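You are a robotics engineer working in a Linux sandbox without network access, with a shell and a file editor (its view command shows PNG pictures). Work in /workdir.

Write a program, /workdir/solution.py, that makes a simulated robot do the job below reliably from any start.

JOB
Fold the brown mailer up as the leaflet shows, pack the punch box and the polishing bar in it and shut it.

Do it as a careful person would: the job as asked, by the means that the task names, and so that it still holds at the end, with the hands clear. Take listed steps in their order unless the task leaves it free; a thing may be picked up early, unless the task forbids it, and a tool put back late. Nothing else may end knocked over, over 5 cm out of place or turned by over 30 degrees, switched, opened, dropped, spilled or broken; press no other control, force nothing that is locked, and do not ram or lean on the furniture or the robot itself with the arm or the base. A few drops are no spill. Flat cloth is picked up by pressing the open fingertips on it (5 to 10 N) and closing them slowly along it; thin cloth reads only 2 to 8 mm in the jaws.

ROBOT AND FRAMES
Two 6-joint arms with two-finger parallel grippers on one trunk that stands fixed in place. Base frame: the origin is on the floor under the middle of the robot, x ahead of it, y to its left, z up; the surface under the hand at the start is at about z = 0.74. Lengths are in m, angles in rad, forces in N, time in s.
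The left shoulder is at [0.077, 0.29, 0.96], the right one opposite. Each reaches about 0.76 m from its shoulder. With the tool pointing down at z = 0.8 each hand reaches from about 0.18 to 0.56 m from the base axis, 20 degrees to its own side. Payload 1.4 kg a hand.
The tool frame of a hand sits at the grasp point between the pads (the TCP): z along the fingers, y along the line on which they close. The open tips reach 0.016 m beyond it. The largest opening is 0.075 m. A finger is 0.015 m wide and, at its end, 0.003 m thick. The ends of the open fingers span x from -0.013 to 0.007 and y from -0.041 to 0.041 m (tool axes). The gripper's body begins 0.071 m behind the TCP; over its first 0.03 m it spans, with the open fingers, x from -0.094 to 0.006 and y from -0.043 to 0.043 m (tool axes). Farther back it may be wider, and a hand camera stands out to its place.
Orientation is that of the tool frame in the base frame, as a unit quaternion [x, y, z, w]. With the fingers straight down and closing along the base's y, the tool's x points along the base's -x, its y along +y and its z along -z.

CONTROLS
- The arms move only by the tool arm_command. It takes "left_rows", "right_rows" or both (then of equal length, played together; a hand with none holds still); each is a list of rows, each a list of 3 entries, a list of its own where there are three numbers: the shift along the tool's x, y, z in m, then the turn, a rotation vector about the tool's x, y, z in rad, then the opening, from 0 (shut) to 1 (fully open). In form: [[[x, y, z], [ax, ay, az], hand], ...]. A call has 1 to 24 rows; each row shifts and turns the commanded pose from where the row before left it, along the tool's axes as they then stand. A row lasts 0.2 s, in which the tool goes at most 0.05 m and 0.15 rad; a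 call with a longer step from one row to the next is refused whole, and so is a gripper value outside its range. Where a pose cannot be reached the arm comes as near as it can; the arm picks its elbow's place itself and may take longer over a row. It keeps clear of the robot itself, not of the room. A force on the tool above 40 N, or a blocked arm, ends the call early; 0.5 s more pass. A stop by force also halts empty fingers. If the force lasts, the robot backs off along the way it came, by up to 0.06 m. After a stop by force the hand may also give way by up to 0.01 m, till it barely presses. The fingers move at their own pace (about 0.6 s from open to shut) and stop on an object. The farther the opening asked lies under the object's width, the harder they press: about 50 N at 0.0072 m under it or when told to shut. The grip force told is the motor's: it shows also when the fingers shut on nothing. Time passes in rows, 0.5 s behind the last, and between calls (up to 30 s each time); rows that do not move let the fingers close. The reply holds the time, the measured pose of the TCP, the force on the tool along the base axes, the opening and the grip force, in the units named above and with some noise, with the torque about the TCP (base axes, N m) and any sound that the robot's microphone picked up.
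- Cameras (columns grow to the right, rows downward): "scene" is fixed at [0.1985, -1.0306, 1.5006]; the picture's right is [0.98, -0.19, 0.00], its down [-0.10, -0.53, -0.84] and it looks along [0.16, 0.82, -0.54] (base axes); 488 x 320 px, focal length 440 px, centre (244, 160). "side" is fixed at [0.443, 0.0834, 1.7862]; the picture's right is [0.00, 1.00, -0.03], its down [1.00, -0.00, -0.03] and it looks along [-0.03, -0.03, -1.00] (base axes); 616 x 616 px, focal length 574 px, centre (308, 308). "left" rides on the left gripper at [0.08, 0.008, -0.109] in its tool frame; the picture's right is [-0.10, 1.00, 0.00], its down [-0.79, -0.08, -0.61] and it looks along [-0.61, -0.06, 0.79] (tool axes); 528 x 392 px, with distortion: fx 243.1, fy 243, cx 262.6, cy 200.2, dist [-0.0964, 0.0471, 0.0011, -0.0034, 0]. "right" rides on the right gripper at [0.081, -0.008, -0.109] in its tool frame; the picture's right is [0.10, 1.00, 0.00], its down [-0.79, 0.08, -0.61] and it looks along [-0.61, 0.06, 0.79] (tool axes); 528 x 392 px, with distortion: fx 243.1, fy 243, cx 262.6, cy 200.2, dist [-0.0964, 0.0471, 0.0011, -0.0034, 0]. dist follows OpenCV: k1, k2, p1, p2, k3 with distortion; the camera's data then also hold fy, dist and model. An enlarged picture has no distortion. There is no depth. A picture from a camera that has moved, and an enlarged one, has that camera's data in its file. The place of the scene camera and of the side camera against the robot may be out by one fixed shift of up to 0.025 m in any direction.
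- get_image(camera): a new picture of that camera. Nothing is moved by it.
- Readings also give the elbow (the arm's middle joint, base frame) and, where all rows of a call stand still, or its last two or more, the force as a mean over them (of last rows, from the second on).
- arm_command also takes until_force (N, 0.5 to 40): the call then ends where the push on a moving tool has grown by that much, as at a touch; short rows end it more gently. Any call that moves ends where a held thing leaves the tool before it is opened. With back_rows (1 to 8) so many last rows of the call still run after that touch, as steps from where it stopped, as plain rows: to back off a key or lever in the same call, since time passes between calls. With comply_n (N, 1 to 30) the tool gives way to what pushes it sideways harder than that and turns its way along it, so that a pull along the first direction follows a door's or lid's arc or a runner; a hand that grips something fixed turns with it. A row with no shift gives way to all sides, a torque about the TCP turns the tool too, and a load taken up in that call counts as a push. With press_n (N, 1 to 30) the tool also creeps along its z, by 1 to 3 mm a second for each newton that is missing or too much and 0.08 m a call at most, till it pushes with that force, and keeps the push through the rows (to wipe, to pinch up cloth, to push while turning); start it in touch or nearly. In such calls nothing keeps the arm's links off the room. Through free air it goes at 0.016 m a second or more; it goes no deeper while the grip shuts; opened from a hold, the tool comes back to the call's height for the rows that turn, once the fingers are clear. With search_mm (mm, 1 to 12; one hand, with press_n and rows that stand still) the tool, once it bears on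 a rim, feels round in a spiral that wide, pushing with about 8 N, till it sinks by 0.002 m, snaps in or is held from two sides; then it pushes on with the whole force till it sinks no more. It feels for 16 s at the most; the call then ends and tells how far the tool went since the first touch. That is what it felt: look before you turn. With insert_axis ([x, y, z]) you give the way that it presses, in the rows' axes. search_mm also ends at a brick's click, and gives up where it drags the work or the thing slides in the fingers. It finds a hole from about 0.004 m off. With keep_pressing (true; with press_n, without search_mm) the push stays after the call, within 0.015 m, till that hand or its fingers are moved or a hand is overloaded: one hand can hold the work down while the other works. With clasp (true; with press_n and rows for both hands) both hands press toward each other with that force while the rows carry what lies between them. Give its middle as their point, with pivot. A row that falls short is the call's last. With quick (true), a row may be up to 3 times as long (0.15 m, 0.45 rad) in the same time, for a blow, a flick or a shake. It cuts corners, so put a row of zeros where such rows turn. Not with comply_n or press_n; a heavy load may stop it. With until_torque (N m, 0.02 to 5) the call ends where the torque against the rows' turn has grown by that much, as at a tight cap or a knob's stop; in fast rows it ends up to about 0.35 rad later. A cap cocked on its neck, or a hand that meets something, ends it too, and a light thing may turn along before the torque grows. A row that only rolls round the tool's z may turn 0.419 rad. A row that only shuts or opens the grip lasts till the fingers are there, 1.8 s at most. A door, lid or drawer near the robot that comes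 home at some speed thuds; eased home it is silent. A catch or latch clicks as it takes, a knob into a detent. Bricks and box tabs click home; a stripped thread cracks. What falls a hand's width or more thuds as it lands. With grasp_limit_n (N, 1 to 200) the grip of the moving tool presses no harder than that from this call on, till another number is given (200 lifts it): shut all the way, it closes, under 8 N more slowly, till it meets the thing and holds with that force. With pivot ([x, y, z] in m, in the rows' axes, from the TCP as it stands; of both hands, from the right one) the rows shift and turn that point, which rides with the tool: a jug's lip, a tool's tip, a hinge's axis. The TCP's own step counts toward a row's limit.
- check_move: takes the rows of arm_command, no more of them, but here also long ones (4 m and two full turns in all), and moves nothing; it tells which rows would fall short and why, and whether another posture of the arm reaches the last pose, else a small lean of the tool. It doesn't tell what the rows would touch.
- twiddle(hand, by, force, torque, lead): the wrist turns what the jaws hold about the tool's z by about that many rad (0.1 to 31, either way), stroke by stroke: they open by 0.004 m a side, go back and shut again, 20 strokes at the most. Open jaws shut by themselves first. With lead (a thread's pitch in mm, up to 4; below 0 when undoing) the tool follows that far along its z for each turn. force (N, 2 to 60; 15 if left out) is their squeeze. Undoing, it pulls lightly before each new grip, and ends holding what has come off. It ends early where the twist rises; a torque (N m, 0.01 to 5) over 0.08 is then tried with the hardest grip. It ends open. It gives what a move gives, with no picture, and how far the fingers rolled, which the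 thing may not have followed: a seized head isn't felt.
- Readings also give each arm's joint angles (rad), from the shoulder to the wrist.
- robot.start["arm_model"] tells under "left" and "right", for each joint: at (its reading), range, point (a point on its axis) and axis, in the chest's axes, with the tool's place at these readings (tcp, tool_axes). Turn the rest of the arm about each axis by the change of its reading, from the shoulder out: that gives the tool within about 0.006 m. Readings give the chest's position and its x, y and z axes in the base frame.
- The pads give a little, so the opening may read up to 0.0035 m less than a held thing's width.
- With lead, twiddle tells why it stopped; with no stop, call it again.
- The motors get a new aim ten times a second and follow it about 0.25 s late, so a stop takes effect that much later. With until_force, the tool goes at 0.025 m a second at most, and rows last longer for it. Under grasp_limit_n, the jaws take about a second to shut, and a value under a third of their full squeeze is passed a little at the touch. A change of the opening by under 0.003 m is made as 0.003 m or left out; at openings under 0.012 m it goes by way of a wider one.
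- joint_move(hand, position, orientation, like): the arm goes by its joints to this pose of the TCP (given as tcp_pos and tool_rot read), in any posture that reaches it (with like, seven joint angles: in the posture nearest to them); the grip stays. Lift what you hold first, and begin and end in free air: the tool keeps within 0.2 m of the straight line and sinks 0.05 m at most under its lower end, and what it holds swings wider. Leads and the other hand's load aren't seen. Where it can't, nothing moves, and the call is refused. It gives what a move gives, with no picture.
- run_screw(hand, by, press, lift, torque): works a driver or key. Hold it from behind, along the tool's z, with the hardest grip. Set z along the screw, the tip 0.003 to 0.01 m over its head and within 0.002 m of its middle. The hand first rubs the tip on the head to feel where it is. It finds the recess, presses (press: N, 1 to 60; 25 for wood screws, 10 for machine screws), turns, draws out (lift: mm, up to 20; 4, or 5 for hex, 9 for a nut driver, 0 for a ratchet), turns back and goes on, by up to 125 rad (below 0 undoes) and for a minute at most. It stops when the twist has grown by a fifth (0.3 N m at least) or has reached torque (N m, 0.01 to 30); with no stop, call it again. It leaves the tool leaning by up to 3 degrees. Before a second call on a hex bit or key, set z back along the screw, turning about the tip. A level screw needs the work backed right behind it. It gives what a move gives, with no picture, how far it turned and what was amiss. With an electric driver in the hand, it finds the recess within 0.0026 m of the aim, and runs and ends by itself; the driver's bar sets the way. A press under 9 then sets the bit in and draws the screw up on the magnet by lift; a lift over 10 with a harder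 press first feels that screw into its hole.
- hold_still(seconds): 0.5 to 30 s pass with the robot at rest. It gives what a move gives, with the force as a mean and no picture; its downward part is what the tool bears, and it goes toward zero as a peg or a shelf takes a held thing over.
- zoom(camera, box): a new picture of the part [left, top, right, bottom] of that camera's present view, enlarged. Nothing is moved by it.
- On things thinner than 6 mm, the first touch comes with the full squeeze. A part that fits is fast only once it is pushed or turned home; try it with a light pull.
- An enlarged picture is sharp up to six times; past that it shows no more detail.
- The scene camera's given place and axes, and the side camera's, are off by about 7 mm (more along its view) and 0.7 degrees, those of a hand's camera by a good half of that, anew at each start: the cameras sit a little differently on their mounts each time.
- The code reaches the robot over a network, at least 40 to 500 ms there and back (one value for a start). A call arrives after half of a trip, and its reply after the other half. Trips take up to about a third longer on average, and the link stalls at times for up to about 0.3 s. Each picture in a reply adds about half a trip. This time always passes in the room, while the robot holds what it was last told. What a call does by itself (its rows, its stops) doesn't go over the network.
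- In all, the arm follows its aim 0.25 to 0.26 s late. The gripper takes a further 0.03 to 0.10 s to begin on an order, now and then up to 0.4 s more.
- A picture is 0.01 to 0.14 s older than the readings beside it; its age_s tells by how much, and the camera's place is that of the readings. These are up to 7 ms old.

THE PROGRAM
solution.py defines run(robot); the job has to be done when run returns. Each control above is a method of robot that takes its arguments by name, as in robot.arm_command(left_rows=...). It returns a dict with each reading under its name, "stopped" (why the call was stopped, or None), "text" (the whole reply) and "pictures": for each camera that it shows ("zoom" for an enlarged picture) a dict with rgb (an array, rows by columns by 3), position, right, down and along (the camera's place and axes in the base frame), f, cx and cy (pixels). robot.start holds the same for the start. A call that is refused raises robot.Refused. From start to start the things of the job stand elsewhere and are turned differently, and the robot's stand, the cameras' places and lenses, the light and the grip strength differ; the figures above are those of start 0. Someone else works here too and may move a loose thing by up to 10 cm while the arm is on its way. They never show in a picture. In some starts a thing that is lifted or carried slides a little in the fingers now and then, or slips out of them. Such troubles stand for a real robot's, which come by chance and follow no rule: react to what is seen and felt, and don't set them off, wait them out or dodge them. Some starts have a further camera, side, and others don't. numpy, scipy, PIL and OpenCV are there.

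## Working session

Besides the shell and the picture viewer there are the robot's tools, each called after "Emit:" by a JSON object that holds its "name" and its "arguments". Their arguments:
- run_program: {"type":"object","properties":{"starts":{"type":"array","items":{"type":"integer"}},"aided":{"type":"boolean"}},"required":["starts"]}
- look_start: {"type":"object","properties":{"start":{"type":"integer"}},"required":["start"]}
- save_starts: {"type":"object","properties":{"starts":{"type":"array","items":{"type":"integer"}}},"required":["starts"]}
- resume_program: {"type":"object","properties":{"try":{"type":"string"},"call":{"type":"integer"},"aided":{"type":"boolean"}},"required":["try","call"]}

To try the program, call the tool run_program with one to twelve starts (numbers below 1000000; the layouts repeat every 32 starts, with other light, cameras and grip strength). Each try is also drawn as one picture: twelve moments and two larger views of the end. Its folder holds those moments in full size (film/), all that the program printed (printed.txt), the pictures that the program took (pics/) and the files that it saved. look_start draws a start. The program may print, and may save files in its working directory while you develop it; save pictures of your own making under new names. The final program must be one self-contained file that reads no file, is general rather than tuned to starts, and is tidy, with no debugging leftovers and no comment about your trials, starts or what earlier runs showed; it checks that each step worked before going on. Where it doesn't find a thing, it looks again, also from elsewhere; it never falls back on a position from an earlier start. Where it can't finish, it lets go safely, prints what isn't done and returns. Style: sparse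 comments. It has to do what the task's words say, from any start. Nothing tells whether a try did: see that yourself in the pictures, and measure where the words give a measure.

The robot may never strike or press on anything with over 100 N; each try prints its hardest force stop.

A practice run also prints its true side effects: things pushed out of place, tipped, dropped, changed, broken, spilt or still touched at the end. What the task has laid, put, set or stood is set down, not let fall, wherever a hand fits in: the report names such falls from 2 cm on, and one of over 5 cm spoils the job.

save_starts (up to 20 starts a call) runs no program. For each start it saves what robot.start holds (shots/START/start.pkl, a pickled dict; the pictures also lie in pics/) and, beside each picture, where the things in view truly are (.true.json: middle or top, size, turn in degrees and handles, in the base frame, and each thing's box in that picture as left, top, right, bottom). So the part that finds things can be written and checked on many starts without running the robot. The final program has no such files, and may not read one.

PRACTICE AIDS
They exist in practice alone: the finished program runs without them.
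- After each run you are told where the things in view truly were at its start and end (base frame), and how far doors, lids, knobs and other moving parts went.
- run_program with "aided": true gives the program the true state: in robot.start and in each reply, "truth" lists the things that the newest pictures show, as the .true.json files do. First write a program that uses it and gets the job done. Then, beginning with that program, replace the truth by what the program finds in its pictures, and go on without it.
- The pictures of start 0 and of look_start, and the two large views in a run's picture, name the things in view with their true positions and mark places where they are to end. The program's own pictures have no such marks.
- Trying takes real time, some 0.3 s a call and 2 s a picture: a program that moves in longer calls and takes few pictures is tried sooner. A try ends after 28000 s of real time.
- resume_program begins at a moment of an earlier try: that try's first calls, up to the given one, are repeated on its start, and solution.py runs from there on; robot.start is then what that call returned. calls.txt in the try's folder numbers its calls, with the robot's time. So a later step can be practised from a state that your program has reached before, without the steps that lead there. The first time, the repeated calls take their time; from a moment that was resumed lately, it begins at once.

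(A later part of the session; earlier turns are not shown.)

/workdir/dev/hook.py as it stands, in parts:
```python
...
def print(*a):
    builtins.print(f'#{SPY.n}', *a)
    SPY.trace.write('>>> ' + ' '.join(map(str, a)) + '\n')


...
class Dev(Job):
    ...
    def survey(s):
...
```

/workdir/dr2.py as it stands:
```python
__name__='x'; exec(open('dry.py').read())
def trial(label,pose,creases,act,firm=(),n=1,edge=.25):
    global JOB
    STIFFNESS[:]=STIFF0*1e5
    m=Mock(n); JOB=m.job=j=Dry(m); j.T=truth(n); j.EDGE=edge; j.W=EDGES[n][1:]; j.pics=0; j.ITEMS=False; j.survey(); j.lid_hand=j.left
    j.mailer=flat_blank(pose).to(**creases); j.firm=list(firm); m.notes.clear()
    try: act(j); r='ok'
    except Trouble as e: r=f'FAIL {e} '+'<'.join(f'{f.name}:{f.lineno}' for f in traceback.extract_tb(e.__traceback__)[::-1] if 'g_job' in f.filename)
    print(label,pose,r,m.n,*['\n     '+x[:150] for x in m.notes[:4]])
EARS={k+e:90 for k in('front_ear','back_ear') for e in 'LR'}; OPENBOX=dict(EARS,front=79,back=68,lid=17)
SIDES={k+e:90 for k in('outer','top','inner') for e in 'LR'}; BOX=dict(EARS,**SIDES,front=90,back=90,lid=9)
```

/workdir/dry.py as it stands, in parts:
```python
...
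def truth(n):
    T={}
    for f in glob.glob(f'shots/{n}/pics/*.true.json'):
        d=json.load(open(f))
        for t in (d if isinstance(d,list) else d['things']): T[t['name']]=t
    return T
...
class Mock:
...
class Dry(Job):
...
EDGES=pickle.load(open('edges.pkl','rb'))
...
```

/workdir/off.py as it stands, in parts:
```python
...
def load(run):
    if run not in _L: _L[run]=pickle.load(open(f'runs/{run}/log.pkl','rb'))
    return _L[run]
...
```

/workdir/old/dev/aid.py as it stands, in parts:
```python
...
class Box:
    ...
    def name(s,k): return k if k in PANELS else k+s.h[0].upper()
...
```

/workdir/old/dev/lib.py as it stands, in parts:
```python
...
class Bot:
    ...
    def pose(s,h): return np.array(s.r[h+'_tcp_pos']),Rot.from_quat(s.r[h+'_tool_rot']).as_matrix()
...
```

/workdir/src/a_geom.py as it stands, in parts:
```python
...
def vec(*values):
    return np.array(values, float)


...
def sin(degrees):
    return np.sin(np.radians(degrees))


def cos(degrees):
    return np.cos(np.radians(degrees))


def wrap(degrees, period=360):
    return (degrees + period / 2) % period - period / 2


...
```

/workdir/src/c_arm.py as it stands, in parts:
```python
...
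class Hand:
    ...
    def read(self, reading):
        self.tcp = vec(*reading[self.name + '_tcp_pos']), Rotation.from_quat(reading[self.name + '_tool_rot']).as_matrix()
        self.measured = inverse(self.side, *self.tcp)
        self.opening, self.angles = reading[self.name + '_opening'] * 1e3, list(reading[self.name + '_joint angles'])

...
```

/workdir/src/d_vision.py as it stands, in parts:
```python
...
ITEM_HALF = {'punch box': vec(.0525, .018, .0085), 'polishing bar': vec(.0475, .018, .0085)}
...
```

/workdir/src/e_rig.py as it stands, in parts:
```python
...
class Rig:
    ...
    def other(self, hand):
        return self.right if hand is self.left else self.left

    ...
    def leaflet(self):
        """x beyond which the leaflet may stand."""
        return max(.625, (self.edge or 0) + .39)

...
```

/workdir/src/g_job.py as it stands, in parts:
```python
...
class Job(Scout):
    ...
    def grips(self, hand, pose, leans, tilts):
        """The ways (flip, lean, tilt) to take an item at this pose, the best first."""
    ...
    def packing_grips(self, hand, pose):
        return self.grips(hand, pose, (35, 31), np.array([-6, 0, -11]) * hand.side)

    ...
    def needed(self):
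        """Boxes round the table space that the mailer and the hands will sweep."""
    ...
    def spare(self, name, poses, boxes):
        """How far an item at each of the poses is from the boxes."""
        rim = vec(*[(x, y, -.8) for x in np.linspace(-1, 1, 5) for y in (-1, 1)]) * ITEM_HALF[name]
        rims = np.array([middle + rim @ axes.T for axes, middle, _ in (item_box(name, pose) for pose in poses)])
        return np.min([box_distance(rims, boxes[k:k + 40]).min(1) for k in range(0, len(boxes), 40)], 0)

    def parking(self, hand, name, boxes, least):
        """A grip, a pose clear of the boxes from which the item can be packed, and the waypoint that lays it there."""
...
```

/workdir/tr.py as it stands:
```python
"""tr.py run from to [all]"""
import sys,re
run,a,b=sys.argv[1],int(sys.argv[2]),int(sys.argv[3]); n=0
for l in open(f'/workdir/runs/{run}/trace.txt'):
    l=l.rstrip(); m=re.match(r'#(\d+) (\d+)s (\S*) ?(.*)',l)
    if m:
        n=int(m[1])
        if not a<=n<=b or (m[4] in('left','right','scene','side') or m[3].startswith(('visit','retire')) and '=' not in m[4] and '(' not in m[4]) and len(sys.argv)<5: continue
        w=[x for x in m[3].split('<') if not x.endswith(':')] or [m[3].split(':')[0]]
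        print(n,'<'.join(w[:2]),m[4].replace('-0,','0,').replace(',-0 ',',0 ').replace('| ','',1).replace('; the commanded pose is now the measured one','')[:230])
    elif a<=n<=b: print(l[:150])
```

```bash
cd /workdir; python3 tr.py 071_start4 372 440; python3 - <<'E'
import pickle
for s in 5,4,19:
    w=pickle.load(open(f'/workdir/runs/071_start{s}/log.pkl','rb'))['wall']
    import collections
    d=collections.defaultdict(lambda:[0,0,0])
    for a,b in zip(w,w[1:]): d[b[1]][0]+=1; d[b[1]][1]+=b[3]-a[3]; d[b[1]][2]+=b[2]-a[2]
    print(s,w[0][3],w[-1][3]-w[0][3],w[-1][4],{k:[round(x) for x in v] for k,v in d.items()})
E
```

```text
look 426,2,-83.2 lid=3 share 0.86 ERR 1,1,-0.1 (0.7s)
>>> 824s stage 12 fold the left wing: ok
374 lower_lid:729<shut:757 425,1,-83.2 |l -312,-79,239 e-2,0,1 F1,4,3 o74
375 press:63<lower_lid:730 425,1,-83.1 |r 77,-10,59 e3,-2,-5 F0,-2,11 o0
376 lower_lid:737<shut:757 419,0,-81.1 lid=-14 tuck=110 pun(422,7,751,-77,0) pol(423,10,768,96,0) |l -22,36,123 e-2,17,-2 F2,5,1 o51 |r 76,-10,59 e2,-6,-5 F-1,1,11 o0
377 lower_lid:740<shut:757 419,0,-80.7 lid=-12 tuck=115 |l -22,35,120 e-2,15,-2 F1,4,2 o50 |r 76,-10,59 e2,-6,-5 F1,0,10 o0
378 lower_lid:743<shut:757 418,0,-81.2 lid=26 tuck=142 wL=87 tilt1(u0,v1) |l -21,12,93 e0,24,18 F0,1,1 o38 |r 72,-8,66 e-2,-4,2 F-1,1,-1 o0 stopped=stopped in row 13 (left hand): the held thing left the tool
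379 lower_lid:743<shut:757 417,0,-80.3 lid=31 tuck=136 |l -22,5,85 e0,15,10 F-2,2,5 o39 |r 77,-7,59 e3,-4,-5 F-1,-1,11 o0
380 lower_lid:746<shut:757 417,0,-80.3 |l -22,5,85 e0,15,10 F-1,3,4 o39 |r 90,-2,94 e0,1,0 F-1,0,-1 o0
381 shut:766 418,1,-79.5 lid=35 tuck=138 wR=87 tL=92 iL=87 |l -22,2,83 e-1,13,8 F-1,3,5 o38 |r 43,-27,73 e7,-14,-14 F1,-7,1 o0
382 shut:769 385,38,-61.5 lid=22 tuck=129 wR=81 wL=78 pun(384,50,751,-57,0) pol(383,53,768,116,0) |l -44,4,115 e-4,-3,-5 F2,1,-3 o45 |r 70,-30,75 e-9,-17,-12 F-2,-1,2 o0
383 shut:771 385,38,-61.2 |r 73,-35,62 e-5,-18,-1 F0,-5,13 o0
384 shut:771 385,38,-61.2 |r 72,-34,62 e-5,-17,-1 F0,-5,14 o0
385 shut:773 386,38,-60.7 |r 73,-18,126 e-4,0,2 F-1,-2,-4 o0
386 anchor 383,34,-64.4 lid=13 tuck=80 pun(382,46,751,-60,0) pol(382,49,768,113,0) |l -53,-2,155 e-1,-5,-2 F-1,1,-1 o75
387 anchor 383,34,-64.4
388 anchor 383,35,-64.4 |r 108,-38,189 e0,0,0 F0,0,2 o75
389 anchor 383,35,-64.4
look 384,35,-64.5 lid=14 tuck=80 wR=81 wL=74 share 0.81 ERR 1,1,-0.1 (5.0s)
394 anchor 383,35,-64.4 |l -51,-91,173 e2,-1,1 F1,0,-1 o75
395 anchor 383,35,-64.4 |r 72,-132,243 e0,0,0 F0,2,1 o75
look 385,35,-64.4 share 0.79 ERR 1,0,-0.0 (1.4s)
400 fetch:223<shut:751 383,35,-64.4 |l -271,50,240 e0,2,1 F3,-1,-4 o75
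401 fetch:223<shut:751 383,35,-64.4 |r 270,-212,238 e0,-1,-1 F-3,0,-3 o75
402 fetch:223<fold_last_wing:714 383,35,-64.4 |l -271,50,240 e0,1,1 F1,0,0 o75
403 fetch:223<fold_last_wing:714 383,35,-64.4 |r 270,-211,238 e0,-1,-1 F0,1,-2 o75
404 pinch:72<pinch_tuck:686 383,35,-64.4 |r 28,-8,144 e9,-10,-2 F1,-2,0 o30
405 pinch:72<pinch_tuck:686 395,28,-63.4 lid=18 tuck=70 tilt7(u7,v-0) pun(391,43,759,-55,7) pol(389,48,776,118,7) |r 4,-4,157 e-3,2,12 F1,-2,3 o2
406 fold_last_wing:717<shut:754 394,27,-63.4 tilt7(u6,v-0) |r 4,-2,153 e-3,3,8 F2,-3,10 o2
407 sweep:86<fold_wing:665 394,28,-63.5 tilt6(u6,v0) |l -86,14,105 e4,-5,3 F-3,-1,0 o30 |r 4,-3,153 e-3,2,8 F1,-1,6 o2
408 sweep:86<fold_wing:665 394,28,-63.6 wL=99 tilt6(u6,v0) |l -73,21,107 e3,1,4 F-1,0,6 o43 |r 5,-4,153 e-3,1,7 F1,-1,7 o2
409 fold_wing:667<fold_last_wing:721 394,28,-63.7 lid=20 wL=158 tilt6(u6,v0) |l -50,30,97 e-1,2,1 F-6,-2,7 o14 |r 7,-4,151 e-1,1,6 F2,-2,8 o2
410 fold_wing:668<fold_last_wing:721 395,28,-63.5 tuck=68 tilt6(u6,v0) |r 6,-5,151 e-1,1,6 F2,-2,8 o2
411 fold_wing:671<fold_last_wing:721 395,28,-63.6 wL=93 tilt6(u6,v0) |l -148,25,114 e0,-1,0 F5,0,-7 o46 |r 6,-5,151 e-1,1,6 F3,-2,8 o2
412 fold_last_wing:723<shut:754 396,26,-63.4 lid=13 pun(391,44,751,-55,0) pol(390,48,768,118,0) |r 41,-39,154 e0,0,0 F-1,3,-5 o34
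413 shut:755 396,25,-63.3 |l -130,-112,195 e0,-1,-1 F1,2,0 o75
414 shut:755 396,26,-63.4 |r -1,-86,161 e13,13,-18 F4,-4,-3 o34
415 shut:755 396,26,-63.4 |r -13,-100,179 e1,0,1 F0,0,0 o74
look 397,25,-63.3 lid=13 tuck=69 wL=94 share 0.80 ERR 1,-0,0.1 (2.9s)
420 fetch:223<fold_last_wing:714 396,26,-63.4 |l -283,47,239 e1,1,1 F1,-3,-2 o75
421 fetch:223<fold_last_wing:714 396,26,-63.4 |r 252,-223,239 e0,-1,0 F-2,2,-4 o74
422 pinch:72<pinch_tuck:686 396,25,-63.4 |l 51,-95,175 e68,-100,24 F0,0,-4 o30
423 pinch:72<pinch_tuck:686 396,26,-63.4 |l -17,5,151 e0,0,0 F0,-1,0 o2
424 fold_last_wing:717<shut:754 396,26,-63.4 |l -16,4,149 e1,-1,-2 F-1,-2,11 o2
425 sweep:86<fold_wing:665 396,25,-63.4 wR=92 |l -16,4,150 e2,-1,-2 F-2,-1,6 o2 |r 70,23,103 e-8,-5,0 F-5,-8,0 o34
426 sweep:86<fold_wing:665 396,26,-63.4 wR=109 |l -16,3,149 e2,-2,-2 F-1,0,7 o2 |r 60,30,104 e-2,1,2 F0,-3,1 o44
427 fold_wing:667<fold_last_wing:721 396,26,-63.3 wR=157 |l -17,4,150 e1,-1,-2 F1,-1,5 o2 |r 43,35,96 e4,0,-1 F2,0,-1 o14
428 fold_wing:668<fold_last_wing:721 396,25,-63.3 back=90 |l -17,4,150 e1,-1,-2 F-1,-1,4 o2
429 fold_wing:671<fold_last_wing:721 396,26,-63.4 wR=93 |l -17,4,150 e1,-1,-2 F-1,-2,5 o2 |r 139,34,115 e0,0,0 F-5,-5,-1 o46
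430 fold_last_wing:723<shut:754 396,26,-63.4 |l -53,-31,155 e0,-1,-2 F3,0,-8 o34
431 shut:755 396,26,-63.4 |l -46,-102,163 e-1,0,1 F-1,0,-1 o75
432 shut:755 396,26,-63.4 |r 120,-108,237 e-1,0,-2 F0,2,1 o75
look 398,26,-63.4 lid=13 share 0.82 ERR 1,0,0.0 (1.4s)
437 lower_lid:729<shut:757 396,26,-63.3 |l -284,45,238 e-1,-1,-1 F2,5,2 o75
438 press:63<lower_lid:730 396,26,-63.3 |r 78,-9,59 e0,-2,-5 F0,1,11 o0
439 lower_lid:737<shut:757 396,25,-63.4 lid=23 tuck=103 |l -20,2,118 e1,0,0 F2,2,2 o52 |r 78,-9,60 e0,-2,-5 F0,0,10 o0
440 lower_lid:740<shut:757 396,25,-63.4 lid=30 tuck=120 |l -21,-1,114 e-1,-3,-1 F3,3,1 o35 |r 78,-9,60 e0,-2,-5 F1,1,10 o0
5 1798343705.7638583 1946.88773727417 60.902322815 {'arm_command': [259, 1606, 816], 'get_image': [28, 49, 0], 'zoom': [115, 166, 0], 'hold_still': [10, 125, 65], 'joint_move': [2, 1, 2]}
4 1798343700.8101435 2421.883927822113 92.780937776 {'arm_command': [307, 1932, 1039], 'get_image': [28, 50, 0], 'zoom': [130, 204, 0], 'hold_still': [14, 230, 116], 'joint_move': [4, 7, 4]}
19 1798343707.1969283 1653.58913064003 75.851634669 {'arm_command': [211, 1375, 702], 'get_image': [41, 66, 0], 'zoom': [101, 136, 0], 'hold_still': [6, 76, 34]}
```

View /workdir/runs/071_start19/film.png

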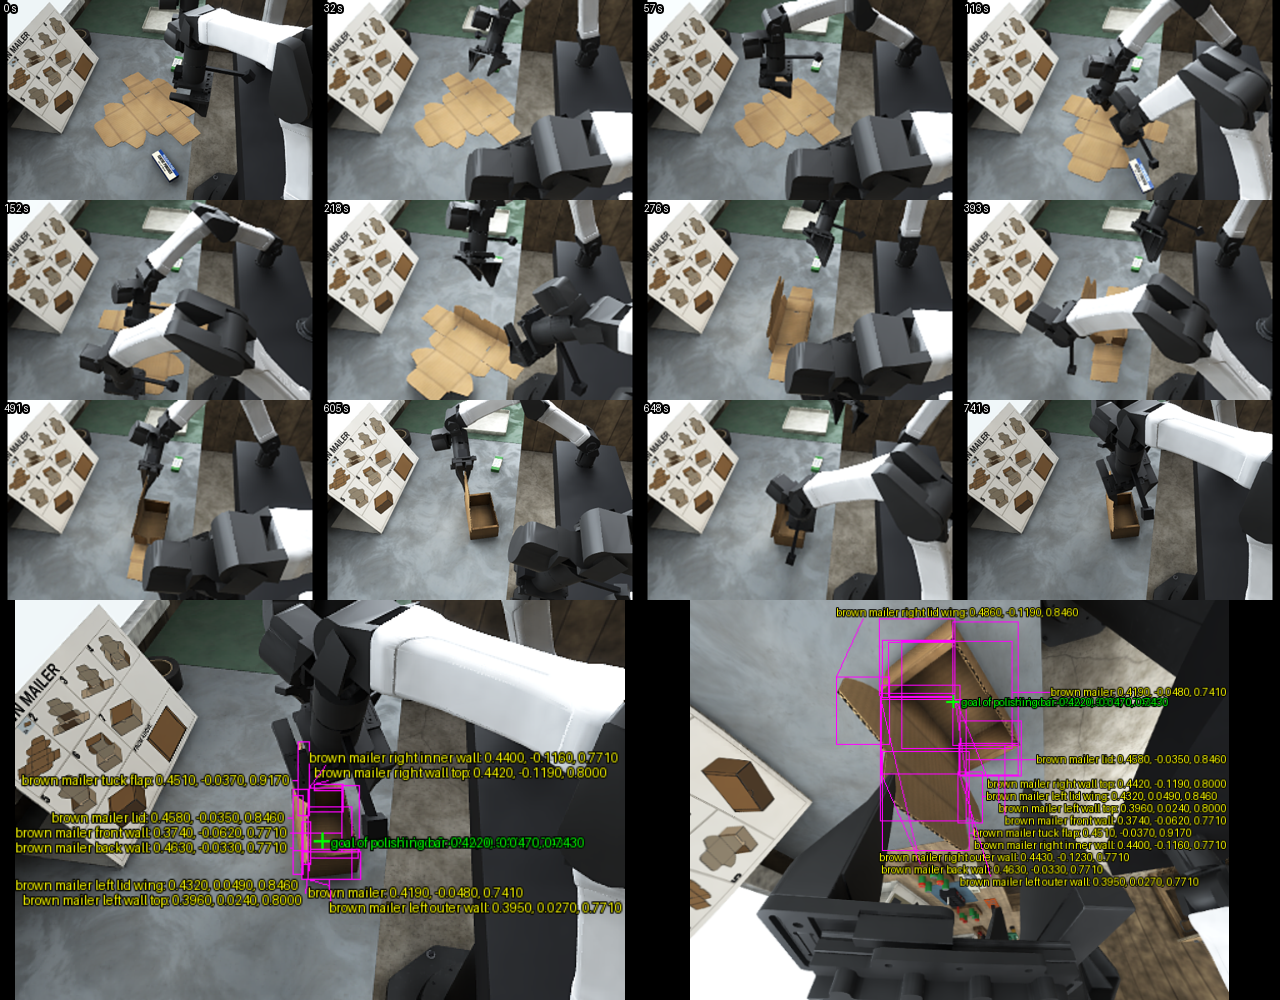

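```bash
cd /workdir; grep -n "pun(" runs/071_start19/trace.txt | cut -c1-220 | head -20; python3 tr.py 071_start4 440 484 | cut -c1-220; python3 tr.py 071_start5 393 415 | cut -c1-220
```

```text
1:#1 4s anchor:<retire:<survey:<survey:1021 | 446,-119,-43.4 pun(378,135,748,132,0) pol(401,-363,748,-95,0) |l -387,209,238 e-0,-1,-0 F4,4,4 o75
59:#56 116s drag:196<lay_out:171<crease_lid:240 | 445,-47,-11.4 pun(324,159,748,122,0) |l -88,92,3 e0,2,-1 F5,-0,2 o0 |r 36,-12,4 e-7,-5,-1 F-5,-5,5 o0
69:#65 134s drag:196<lay_out:171<crease_lid:240 | 436,-14,2.4 pun(253,165,115,32,41) |l -35,109,3 e-0,2,-1 F4,-2,1 o0 |r -2,-51,4 e-7,-1,-0 F-3,-3,5 o0
70:#66 136s drag:200<lay_out:171<crease_lid:240 | 436,-14,2.7 pun(299,62,8,66,0) |l -33,107,45 e2,-0,0 F1,0,-1 o75 |r 3,-48,45 e-1,2,0 F1,1,-0 o75 heard=thud
440 lower_lid:740<shut:757 396,25,-63.4 lid=30 tuck=120 |l -21,-1,114 e-1,-3,-1 F3,3,1 o35 |r 78,-9,60 e0,-2,-5 F1,1,10 o0
441 lower_lid:743<shut:757 396,25,-63.2 lid=60 tuck=123 |l -19,-18,79 e1,1,4 F-3,-1,2 o39 |r 78,-9,60 e0,-2,-5 F-1,1,10 o0
442 lower_lid:746<shut:757 396,25,-63.2 |l -19,-18,78 e1,1,4 F-3,-1,6 o39 |r 92,-6,93 e0,0,-1 F-3,-5,-1 o0
443 shut:766 396,25,-63.1 |l -19,-18,78 e1,1,4 F-3,-1,5 o39 |r 37,-6,94 e-1,10,7 F1,3,4 o0
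444 shut:769 396,25,-63.4 tuck=107 |l -81,-43,120 e1,0,0 F5,4,-3 o46 |r 37,-6,94 e-1,10,7 F1,0,5 o0
445 shut:771 396,26,-63.4 back=91 |r 37,6,83 e-1,26,20 F-1,1,12 o0
446 shut:771 396,26,-63.4 |r 37,6,82 e-1,26,19 F0,2,11 o0
447 shut:773 374,16,-81.3 lid=35 tuck=81 pun(374,35,751,-73,0) pol(375,39,768,100,0) |r 38,16,122 e1,1,-1 F-1,0,-4 o0
448 anchor 374,16,-81.5 lid=32 |l -54,-84,249 e-1,0,0 F0,1,0 o75
449 anchor 364,13,-89.2 lid=35 pun(367,31,751,-81,0) pol(368,36,768,92,0) |r 118,-11,181 e0,-1,-1 F-1,1,0 o75
>>> look 365,13,-89.2 lid=35 tuck=80 wR=86 share 0.89 ERR 1,0,0.0 wR=-7 (10.0s)
454 anchor 364,13,-89.2 |l -92,-37,230 e-1,1,0 F-1,-2,0 o75
455 anchor 364,13,-89.2 |r 139,-38,200 e0,0,-1 F0,-1,0 o75
>>> look 366,13,-89.4 share 0.85 ERR 1,1,-0.1 wR=-7 (5.0s)
460 fetch:223<shut:751 364,13,-89.2 |l -289,-49,239 e-1,2,0 F1,5,1 o75
461 fetch:223<shut:751 364,13,-89.2 |r 312,-60,238 e0,-2,-1 F0,4,4 o75
462 lower_lid:729<shut:757 364,13,-89.2 |l -289,-49,238 e-1,2,0 F0,2,1 o75
463 press:63<lower_lid:730 364,13,-89.2 |r 75,-8,60 e2,-1,-5 F0,-2,11 o0
464 lower_lid:737<shut:757 364,13,-89.2 lid=49 tuck=97 |l -21,-21,95 e0,-3,-1 F1,3,2 o52 |r 75,-8,60 e2,-1,-4 F0,0,10 o0
465 lower_lid:740<shut:757 364,13,-89.2 lid=60 tuck=110 |l -22,-25,88 e-1,-9,-5 F-1,1,2 o36 |r 75,-8,60 e2,-1,-4 F1,0,11 o0
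466 lower_lid:743<shut:757 364,13,-89.2 tuck=120 |l -19,-20,79 e2,-1,5 F-1,3,5 o40 |r 75,-8,60 e2,-1,-4 F1,-1,10 o0
467 lower_lid:746<shut:757 364,13,-89.2 |l -19,-20,78 e2,0,5 F-2,-1,7 o40 |r 88,-7,93 e0,0,-1 F-1,-2,-3 o0
468 shut:766 364,13,-89.2 |l -19,-20,78 e2,0,5 F-1,-2,7 o40 |r 32,-7,93 e-4,12,7 F0,2,7 o0
469 shut:769 359,17,-93.3 tuck=107 pun(362,35,751,-85,0) pol(364,39,768,87,0) |l -76,-45,119 e-1,-1,0 F3,4,-3 o46 |r 37,-1,92 e-4,10,6 F0,2,4 o0
470 shut:771 359,17,-93.3 |r 33,11,79 e-9,26,17 F-1,2,12 o0
471 shut:771 359,17,-93.3 |r 32,11,79 e-9,26,16 F1,1,12 o0
472 shut:773 344,18,-104.5 lid=35 tuck=81 pun(350,34,751,-96,0) pol(352,37,768,76,0) |r 42,11,122 e2,2,-1 F5,-4,-1 o0
473 anchor 344,18,-104.5 |l -140,-76,226 e1,0,1 F-1,-3,-3 o75
474 anchor 344,18,-104.5 |r 144,-7,235 e1,0,0 F1,1,-4 o75
>>> look 345,17,-104.5 lid=34 tuck=81 share 0.87 ERR 1,-0,-0.1 wR=-7 (5.3s)
479 anchor 344,18,-104.5 |l -150,-99,230 e0,-1,0 F1,1,1 o75
480 anchor 344,18,-104.5 |r 116,-97,251 e0,0,-1 F1,0,-1 o75
>>> look 345,18,-104.6 share 0.85 ERR 1,-0,-0.1 wR=-7 (5.7s)
look 427,-0,-83.9 lid=2 share 0.86 ERR 0,0,-0.2 (0.7s)
>>> 811s stage 12 fold the left wing: ok
394 lower_lid:729<shut:757 427,-1,-83.7 |l -314,-83,237 e-2,0,-1 F1,1,-2 o75
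395 press:63<lower_lid:730 427,-1,-83.7 |r 76,-9,60 e2,-1,-4 F0,1,11 o0
396 lower_lid:737<shut:757 428,-1,-83.6 lid=-8 tuck=112 |l -22,33,132 e-1,20,7 F-1,0,-2 o51 |r 71,-9,67 e-2,0,3 F0,0,-2 o0 stopped=stopped in row 16 (left hand): the held thing left the tool
397 lower_lid:737<shut:757 428,-1,-83.6 |l -22,29,131 e-1,17,5 F-1,4,2 o52 |r 76,-9,61 e2,0,-4 F0,1,11 o0
398 lower_lid:740<shut:757 424,-1,-82.5 tuck=124 pun(415,9,751,99,0) pol(419,3,768,-84,0) |l -22,32,127 e-1,15,4 F-3,-2,2 o46 |r 75,-8,61 e2,-2,-4 F1,1,9 o0
399 lower_lid:743<shut:757 423,-1,-81.6 lid=59 tuck=128 pol(416,3,768,-82,0) |l -23,-16,77 e-1,-2,2 F0,2,5 o39 |r 75,-9,61 e1,-2,-4 F0,1,12 o0
400 lower_lid:746<shut:757 423,-1,-81.6 |l -22,-17,77 e-1,-2,2 F-1,-1,6 o39 |r 90,-5,93 e1,2,-1 F-1,-1,-2 o0
401 shut:766 422,-1,-81.6 lid=68 tuck=124 pun(412,10,751,101,0) |l -23,-19,72 e-2,-5,-3 F1,0,4 o39 |r 39,-13,87 e2,2,0 F-1,2,6 o0
402 shut:769 418,0,-87.4 lid=66 tuck=106 pun(410,10,751,97,0) pol(413,4,768,-86,0) |l -78,-45,121 e1,-5,0 F4,3,-2 o46 |r 40,-6,87 e2,2,0 F0,1,3 o0
403 shut:771 418,0,-87.4 lid=92 tuck=88 |r 42,-12,60 e4,-1,-4 F0,2,8 o0
404 shut:771 418,0,-87.4 |r 42,-12,60 e4,-1,-3 F0,1,8 o0
405 shut:773 418,0,-87.3 |r 41,-11,125 e2,1,1 F-3,4,-2 o0
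406 anchor 418,0,-87.4 |l -83,-86,193 e1,-1,4 F0,-2,0 o75
407 anchor 418,0,-87.4
408 anchor 418,0,-87.4 |r 40,-22,159 e1,-1,1 F1,-2,0 o75
409 anchor 418,0,-87.4
>>> look 419,1,-87.3 tuck=84 wR=39 wL=96 share 0.89 ERR 0,1,0.0 tuck=-4 wR=-55 wL=5 (4.2s)
>>> 873s stage 13 shut the lid: ok
414 anchor 418,0,-87.4 |l -305,-95,240 e0,0,1 F2,-1,-2 o75
415 anchor 418,0,-87.3 |r 292,-124,236 e-2,-1,-3 F-1,4,2 o75
```

```bash
cd /workdir; python3 - <<'E'
import pickle
w=pickle.load(open('/workdir/runs/071_start4/log.pkl','rb'))['wall']
for k in range(0,len(w)-40,40):
    p=w[k:k+41]; s=[(b[3]-a[3],b[2]-a[2]) for a,b in zip(p,p[1:]) if b[1]=='arm_command']
    print(p[0][0],round(p[0][3]-w[0][3]),round(sum(x for x,y in s)/sum(y for x,y in s),2))
E
for r in runs/06* runs/070*; do if grep -q "vee\|lower_lid\|shut" $r/trace.txt 2>/dev/null; then echo $r; grep -E "^#[0-9]+ [0-9]+s (shut|lower_lid|go:.*shut)" $r/trace.txt | head -7 | cut -c1-200; fi; done
```

```text
1 0 1.02
41 113 1.29
81 270 1.87
121 501 2.08
161 750 2.04
201 902 2.23
241 1125 2.66
281 1361 2.14
321 1567 2.65
361 1805 1.45
401 1983 1.49
441 2169 1.62
runs/063_start15
runs/064_start1
#354 737s shut:618 | 408,-24,-82.0 lid=-7 tuck=115 pun(0.434, -0.017, 0.751, -79.0, 0) pol(0.432, -0.028, 0.768, -85.0, 0) |l -42,32,122 e0,7,-1 F-1,0,0 o50 stopped=stopped in row 17 (left hand): the 
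#363 754s shut:618 | 312,4,-23.5 lid=-19 tuck=103 tilt3 pun(0.328, 0.028, 0.752, -24.0, 3) pol(0.348, 0.011, 0.77, -27.0, 3) |l -40,51,135 e6,0,8 F-1,1,4 o53
#364 756s shut:621 | 312,5,-23.4 lid=-14 tuck=108 tilt5 pun(0.328, 0.028, 0.753, -23.0, 5) pol(0.348, 0.013, 0.77, -27.0, 5) |l -41,47,133 e5,-2,8 F-0,3,3 o52
#365 758s shut:624 | 312,2,-22.8 lid=6 pun(0.328, 0.027, 0.751, -23.0, 0) pol(0.348, 0.01, 0.768, -27.0, 0) |l -39,16,125 e8,1,49 F-5,2,9 o52 left hand out of reach, approached as far as the arm can=r
#374 776s shut:618 | 337,-2,-21.8 lid=9 tuck=110 pun(0.353, 0.023, 0.751, -22.0, 0) pol(0.372, 0.007, 0.768, -26.0, 0) |l -58,14,108 e-14,7,-18 F-7,4,8 o58
#375 778s shut:621 | 338,-2,-22.7 lid=14 pun(0.354, 0.022, 0.751, -23.0, 0) pol(0.373, 0.006, 0.768, -27.0, 0) |l -58,10,105 e-13,3,-17 F-3,1,7 o58
#376 779s shut:624 | 338,-2,-22.7 lid=20 |l -58,5,101 e-12,31,26 F-6,1,8 o58 left hand out of reach, approached as far as the arm can=row 2 (row 2: the arm would meet the robot's body; short by 0.005 
runs/064_start12
runs/064_start15
runs/065_start1
runs/065_start12
runs/065_start15
runs/067_start1
runs/070_start2
#388 890s shut:693 | 429,1,-83.4 lid=15 tuck=78 |l -22,19,142 e-2,10,19 F-1,0,2 o62
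#389 891s shut:693 | 429,1,-83.4 lid=25 tuck=99 |l -22,5,121 e-2,-5,-2 F2,6,1 o52
#390 893s shut:696 | 427,1,-83.0 tuck=118 |l -22,5,119 e-2,-7,-1 F0,2,2 o35
#391 896s shut:699 | 423,1,-82.1 lid=56 tuck=130 pun(437,5,751,-80,0) pol(433,3,768,95,0) |l -21,-14,78 e-1,-2,2 F-2,-3,6 o39
#392 900s shut:709 | 423,1,-82.1 lid=64 tuck=127 |l -23,-17,74 e-3,-5,-2 F-0,-0,4 o39 |r 37,-7,89 e-0,4,1 F-0,0,6 o0
#393 902s shut:711 | 421,4,-88.1 lid=62 tuck=107 pun(436,7,751,-86,0) pol(432,6,768,88,0) |l -76,-43,120 e-2,-2,-2 F5,6,-3 o47 |r 41,-2,89 e-1,4,1 F0,1,3 o0
#396 927s shut:715 | 421,4,-88.1 |r 42,-10,124 e0,-0,-0 F-3,9,-1 o0
runs/070_start4
#360 842s shut:693 | 401,-4,-82.4 lid=-7 tuck=118 pun(418,0,751,-79,0) pol(418,6,768,94,0) |l -21,34,122 e1,2,-1 F4,10,1 o50
#361 844s shut:696 | 389,-1,-82.4 lid=-11 tuck=135 pun(410,1,751,-76,0) pol(408,6,768,102,0) |l -23,41,113 e-4,-3,-6 F-0,1,0 o40 stopped=stopped in row 2 (left hand): the held thing left the tool; the
#362 846s shut:696 | 388,-1,-82.4 lid=-7 tuck=142 |l -23,39,111 e-4,-6,-8 F0,-0,-0 o35 |r 286,-117,240 e1,-0,2 F0,1,0 o75 stopped=stopped in row 3 (left hand): the held thing left the tool; the comman
#363 847s shut:696 | 387,-1,-82.2 |l -24,40,110 e-7,-5,-10 F-1,-0,3 o34 |r 286,-117,240 e-0,0,2 F1,-0,-1 o75
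#364 850s shut:699 | 384,-2,-84.4 front=90 lid=24 tuck=138 wL=76 pun(404,0,751,-78,0) pol(403,6,768,100,0) |l -20,18,76 e-1,-2,1 F-2,1,7 o38
#365 852s shut:709 | 383,-2,-85.3 tuck=134 |l -20,20,75 e-1,-1,-0 F-1,0,-0 o40 |r 235,-27,215 e196,-52,128 F0,1,-1 o0 stopped=stopped in row 4 (left hand): the held thing left the tool; the commanded 
#366 856s shut:709 | 380,-1,-87.2 tuck=136 wL=74 pun(401,0,751,-81,0) pol(399,5,768,97,0) |l -21,21,71 e-3,-3,-4 F-1,-0,6 o39 |r 42,38,89 e3,9,2 F1,2,5 o0
runs/070_start5
```

```bash
cd /workdir; cat > /tmp/c.py <<'E'
exec(open('dr2.py').read())
import sys
for n in range(32):
    m=Mock(n); JOB=m.job=j=Dry(m); j.T=truth(n); j.EDGE=round(EDGES[n][0]-.002,3); j.W=EDGES[n][1:]; j.pics=0; j.ITEMS=True; j.survey()
    out=f'{n} edge {j.edge:.2f} w {j.widths[j.left]:.2f} {j.widths[j.right]:.2f} m {j.mailer.pose.round(2)}'
    near=j.left if abs(wrap(j.mailer.pose[2]))<90 else j.right
    for lh in near,j.other(near):
        j.lid_hand=lh; b=j.needed(); out+=f' | {lh.name[0]}'
        for h,k in zip(j.hands,ITEM_HALF):
            now=j.spare(k,[j.items[k]],b)[0] if j.packing_grips(h,j.items[k]) else -.099
            p=Job.parking(j,h,k,b,-.0005)
            out+=f' {now*1e3:.0f}>'+(f'{j.spare(k,[p[1]],b)[0]*1e3:.0f}' if p else 'NONE')
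    print(out,flush=True)
E
python3 /tmp/c.py
```

```text
0 edge 0.25 w 0.42 0.45 m [   0.44    0.01 -121.22] | r -7>35 -99>30 | l -20>33 -99>31
1 edge 0.25 w 0.47 0.40 m [ 0.45 -0.02 11.1 ] | l -99>41 -20>35 | r -99>31 -20>29
2 edge 0.25 w 0.32 0.55 m [  0.41  -0.04 -60.66] | l -20>7 62>81 | r -20>7 17>45
3 edge 0.40 w 0.47 0.40 m [  0.55   0.11 132.67] | r -20>33 -20>35 | l -20>33 -20>35
4 edge 0.30 w 0.42 0.45 m [  0.43  -0.05 149.41] | r -20>35 -20>36 | l -20>34 -20>36
5 edge 0.20 w 0.47 0.40 m [   0.39    0.1  -166.03] | r -20>35 6>30 | l -20>31 -1>37
6 edge 0.20 w 0.37 0.50 m [   0.35   -0.05 -133.68] | r -99>33 -99>34 | l -99>31 -99>46
7 edge 0.25 w 0.47 0.40 m [   0.41    0.09 -171.44] | r 46>44 -20>29 | l -20>31 -20>31
8 edge 0.30 w 0.47 0.40 m [  0.41   0.07 -96.79] | r 14>42 -20>30 | l -20>33 -14>31
9 edge 0.30 w 0.47 0.40 m [   0.44   -0.01 -110.99] | r 29>31 -14>36 | l -20>33 -14>36
10 edge 0.20 w 0.42 0.45 m [  0.41  -0.04 -49.14] | l -99>31 33>31 | r -99>31 -0>41
11 edge 0.35 w 0.37 0.50 m [ 0.49 -0.1  30.03] | l -20>31 35>44 | r -20>32 8>31
12 edge 0.35 w 0.52 0.35 m [   0.51    0.19 -173.18] | r -5>35 -17>35 | l -20>31 -20>37
13 edge 0.30 w 0.52 0.35 m [ 0.44  0.07 51.63] | l -20>33 -20>29 | r -10>35 -1>23
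14 edge 0.35 w 0.37 0.50 m [   0.45   -0.08 -109.53] | r -20>31 -20>31 | l -20>31 52>65
15 edge 0.30 w 0.47 0.40 m [  0.43   0.01 -81.48] | l -20>33 -20>35 | r 6>31 -20>30
16 edge 0.35 w 0.37 0.50 m [   0.47    0.01 -126.28] | r -20>31 -17>32 | l -20>31 15>50
17 edge 0.35 w 0.42 0.45 m [  0.46   0.03 -67.93] | l -20>33 -2>35 | r -13>30 -8>31
18 edge 0.25 w 0.47 0.40 m [  0.4    0.05 -76.84] | l 18>31 -20>31 | r 81>56 -20>30
19 edge 0.30 w 0.32 0.55 m [  0.45  -0.12 -43.44] | l -1>NONE 43>32 | r -20>7 -20>37
20 edge 0.25 w 0.32 0.55 m [ 0.47 -0.21  9.77] | l -20>7 69>67 | r -20>7 21>38
21 edge 0.20 w 0.37 0.50 m [  0.42  -0.01 149.36] | r -20>33 -99>41 | l -17>34 -99>31
22 edge 0.30 w 0.37 0.50 m [   0.41   -0.1  -101.69] | r -20>24 -20>31 | l -20>24 -20>35
23 edge 0.20 w 0.46 0.40 m [  0.35  -0.11 118.2 ] | r -99>31 -1>22 | l -99>30 -1>32
24 edge 0.30 w 0.47 0.40 m [  0.43   0.04 -72.55] | l -99>36 -16>31 | r -99>36 -20>30
25 edge 0.30 w 0.32 0.55 m [   0.45   -0.07 -133.94] | r -20>7 -20>32 | l -1>NONE 47>58
26 edge 0.20 w 0.37 0.50 m [   0.39   -0.12 -105.66] | r -20>33 30>34 | l -1>31 48>48
27 edge 0.30 w 0.52 0.35 m [   0.42    0.11 -110.59] | r 12>35 -20>23 | l -6>33 -20>29
28 edge 0.30 w 0.37 0.50 m [  0.46   0.03 156.09] | r -20>24 -20>33 | l -20>19 -8>31
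29 edge 0.30 w 0.42 0.45 m [  0.43   0.   -75.98] | l -20>34 -0>36 | r -20>35 -1>36
30 edge 0.25 w 0.52 0.35 m [   0.4     0.13 -111.31] | r 33>51 -20>30 | l 0>38 -16>29
31 edge 0.25 w 0.47 0.40 m [  0.4    0.04 -93.29] | r -20>35 -99>35 | l -20>38 -99>37
```

```bash
cd /workdir; cat > /tmp/c.py <<'E'
exec(open('dr2.py').read())
for n in (19,20):
    m=Mock(n); JOB=m.job=j=Dry(m); j.T=truth(n); j.EDGE=round(EDGES[n][0]-.002,3); j.W=EDGES[n][1:]; j.pics=0; j.ITEMS=True; j.survey()
    h=j.left; k='punch box'
    for lh in j.left,j.right:
        j.lid_hand=lh; b=j.needed(); print(n,lh.name,j.edge,j.leaflet(),j.items[k])
        xs=np.arange(.27,.7,.03); print('     ',' '.join('%7.2f'%x for x in xs))
        for y in np.arange(.31,.2,-.02):
            row=[]
            for x in xs:
                poses=vec(*[(x,y,a) for a in range(-90,90,15)])
                e=np.abs(np.stack([cos(poses[:,2]),sin(poses[:,2])],1)); e=e*ITEM_HALF[k][0]+e[:,::-1]*ITEM_HALF[k][1]
                poses=poses[((poses[:,:2]-e>(j.edge-.008,.15))&(poses[:,:2]+e<(j.leaflet(),j.widths[h]+.008))).all(1)]
                if not len(poses): row.append('      .'); continue
                s=j.spare(k,poses,b); best=None
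                for i in np.argsort(-s):
                    if s[i]>0 and j.grips(h,poses[i],(20,5,32,42,-8,-20),(0,-7,7)): best=i; break
                row.append('      -' if s.max()<=0 else '%3.0f(no)'%(s.max()*1e3) if best is None else '%3.0f%s%3d'%(s[best]*1e3,'P' if len(j.packing_grips(h,poses[best]))>2 else 'g',poses[best][2]))
            print('%.2f '%y,' '.join(row))
E
python3 /tmp/c.py
```

```text
19 left 0.302 0.692 [  0.38   0.14 132.  ]
         0.27    0.30    0.33    0.36    0.39    0.42    0.45    0.48    0.51    0.54    0.57    0.60    0.63    0.66    0.69
0.31        .       .       .       .       .       .       .       .       .       .       .       .       .       .       .
0.29        .       .       .       -       -       -       -       -       -       -       -       -       -       .       .
0.27        .       .   9g-90       -       -       -       -       -       -       -       -       -  15(no)  43(no)       .
0.25        .       .       -       -       -       -       -       -       -       -       -       -   9g-75  43(no)       .
0.23        .       .       -       -       -       -       -       -       -       -       -       -   9g-75  39(no)       .
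0.21        .       .       -       -       -       -       -       -       -       -       -       -   5g-75  34(no)       .
19 right 0.302 0.692 [  0.38   0.14 132.  ]
         0.27    0.30    0.33    0.36    0.39    0.42    0.45    0.48    0.51    0.54    0.57    0.60    0.63    0.66    0.69
0.31        .       .       .       .       .       .       .       .       .       .       .       .       .       .       .
0.29        .       .       .   8g 15   7P  0       -       -       -       -       -       -       -       -       .       .
0.27        .       .   9g-90       -       -       -       -       -       -       -       -       -  22(no)  52(no)       .
0.25        .       .   6P 75       -       -       -       -       -       -       -       -       -   9g-75  52(no)       .
0.23        .       .       -       -       -       -       -       -       -       -       -       -   9g-75  52(no)       .
0.21        .       .       -       -       -       -       -       -       -       -       -       -   9g-75  52(no)       .
20 left 0.252 0.642 [0.41 0.25 5.  ]
         0.27    0.30    0.33    0.36    0.39    0.42    0.45    0.48    0.51    0.54    0.57    0.60    0.63    0.66    0.69
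0.31        .       .       .       .       .       .       .       .       .       .       .       .       .       .       .
0.29        .   1g-15       -       -       -       -       -       -       -       -       -       .       .       .       .
0.27   27g-90  12g-90   1P-60       -       -       -       -       -       -       -       -       -       .       .       .
0.25   11g-90  12g 15       -       -       -       -       -       -       -       -       -       -       .       .       .
0.23        -   7g 30       -       -       -       -       -       -       -       -       -       -       .       .       .
0.21        -       -       -       -       -       -       -       -       -       -       -       -       .       .       .
20 right 0.252 0.642 [0.41 0.25 5.  ]
         0.27    0.30    0.33    0.36    0.39    0.42    0.45    0.48    0.51    0.54    0.57    0.60    0.63    0.66    0.69
0.31        .       .       .       .       .       .       .       .       .       .       .       .       .       .       .
0.29        .  14g 15   8g 15   7g  0   7P  0       -       -       -       -       -       -       .       .       .       .
0.27   14g-90  14g 60       -       -       -       -       -       -       -       -       -       -       .       .       .
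0.25        -   6P 75       -       -       -       -       -       -       -       -       -       -       .       .       .
0.23        -       -       -       -       -       -       -       -       -       -       -       -       .       .       .
0.21        -       -       -       -       -       -       -       -       -       -       -       -       .       .       .
```

```bash
cd /workdir; for r in runs/06[2-9]* runs/07*; do [ -f $r/trace.txt ] || continue; python3 - $r <<'E'
import sys,re
r=sys.argv[1]; last={}; out=[]; n=0
for l in open(r+'/trace.txt'):
    m=re.match(r'#(\d+) (\d+)s (\S*)',l)
    if not m: continue
    n=m[1]
    for k,v in re.findall(r'(pun|pol)\(([^)]*)\)',l):
        p=[float(x) for x in v.split(',')]
        if p[0]<2: p[:3]=[x*1e3 for x in p[:3]]
        if k in last and abs(last[k][2]-748)<2 and abs(p[2]-748)<2 and ((p[0]-last[k][0])**2+(p[1]-last[k][1])**2)**.5>8: out.append(f'{k} #{m[1]} {m[3][:40]} {last[k][:2]}{last[k][3]}->{p[:2]}{p[3]}')
        last[k]=p
print(r,n,*['\n   '+o for o in out])
E
done
```

```text
runs/063_start0 146 
   pol #58 pick:420<park:492<clear_table:502<lay_ou [347.0, -271.0]19.0->[401.0, -238.0]18.0
runs/063_start15 172
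runs/063_start6 261 
   pol #246 pinch:67<fold_back:244 [333.0, -348.0]156.0->[333.0, -327.0]172.0
runs/064_start1 396
runs/064_start12 329
runs/064_start15 310
runs/065_start1 268
runs/065_start12 345
runs/065_start15 316 
   pol #56 pick:425<park:505<clear_table:515<lay_ou [533.0, -288.0]-51.0->[595.0, -251.0]-51.0
runs/066_start1 216
runs/067_start1 336
runs/068_start1 255
runs/070_start2 404
runs/070_start4 426 
   pun #51 pick:497<park:566<clear_table:576<lay_ou [490.0, 293.0]-6.0->[572.0, 265.0]-6.0
runs/070_start5 269
runs/071_start19 360 
   pun #56 drag:196<lay_out:171<crease_lid:240 [378.0, 135.0]132.0->[324.0, 159.0]122.0
runs/071_start4 484
runs/071_start5 415
```

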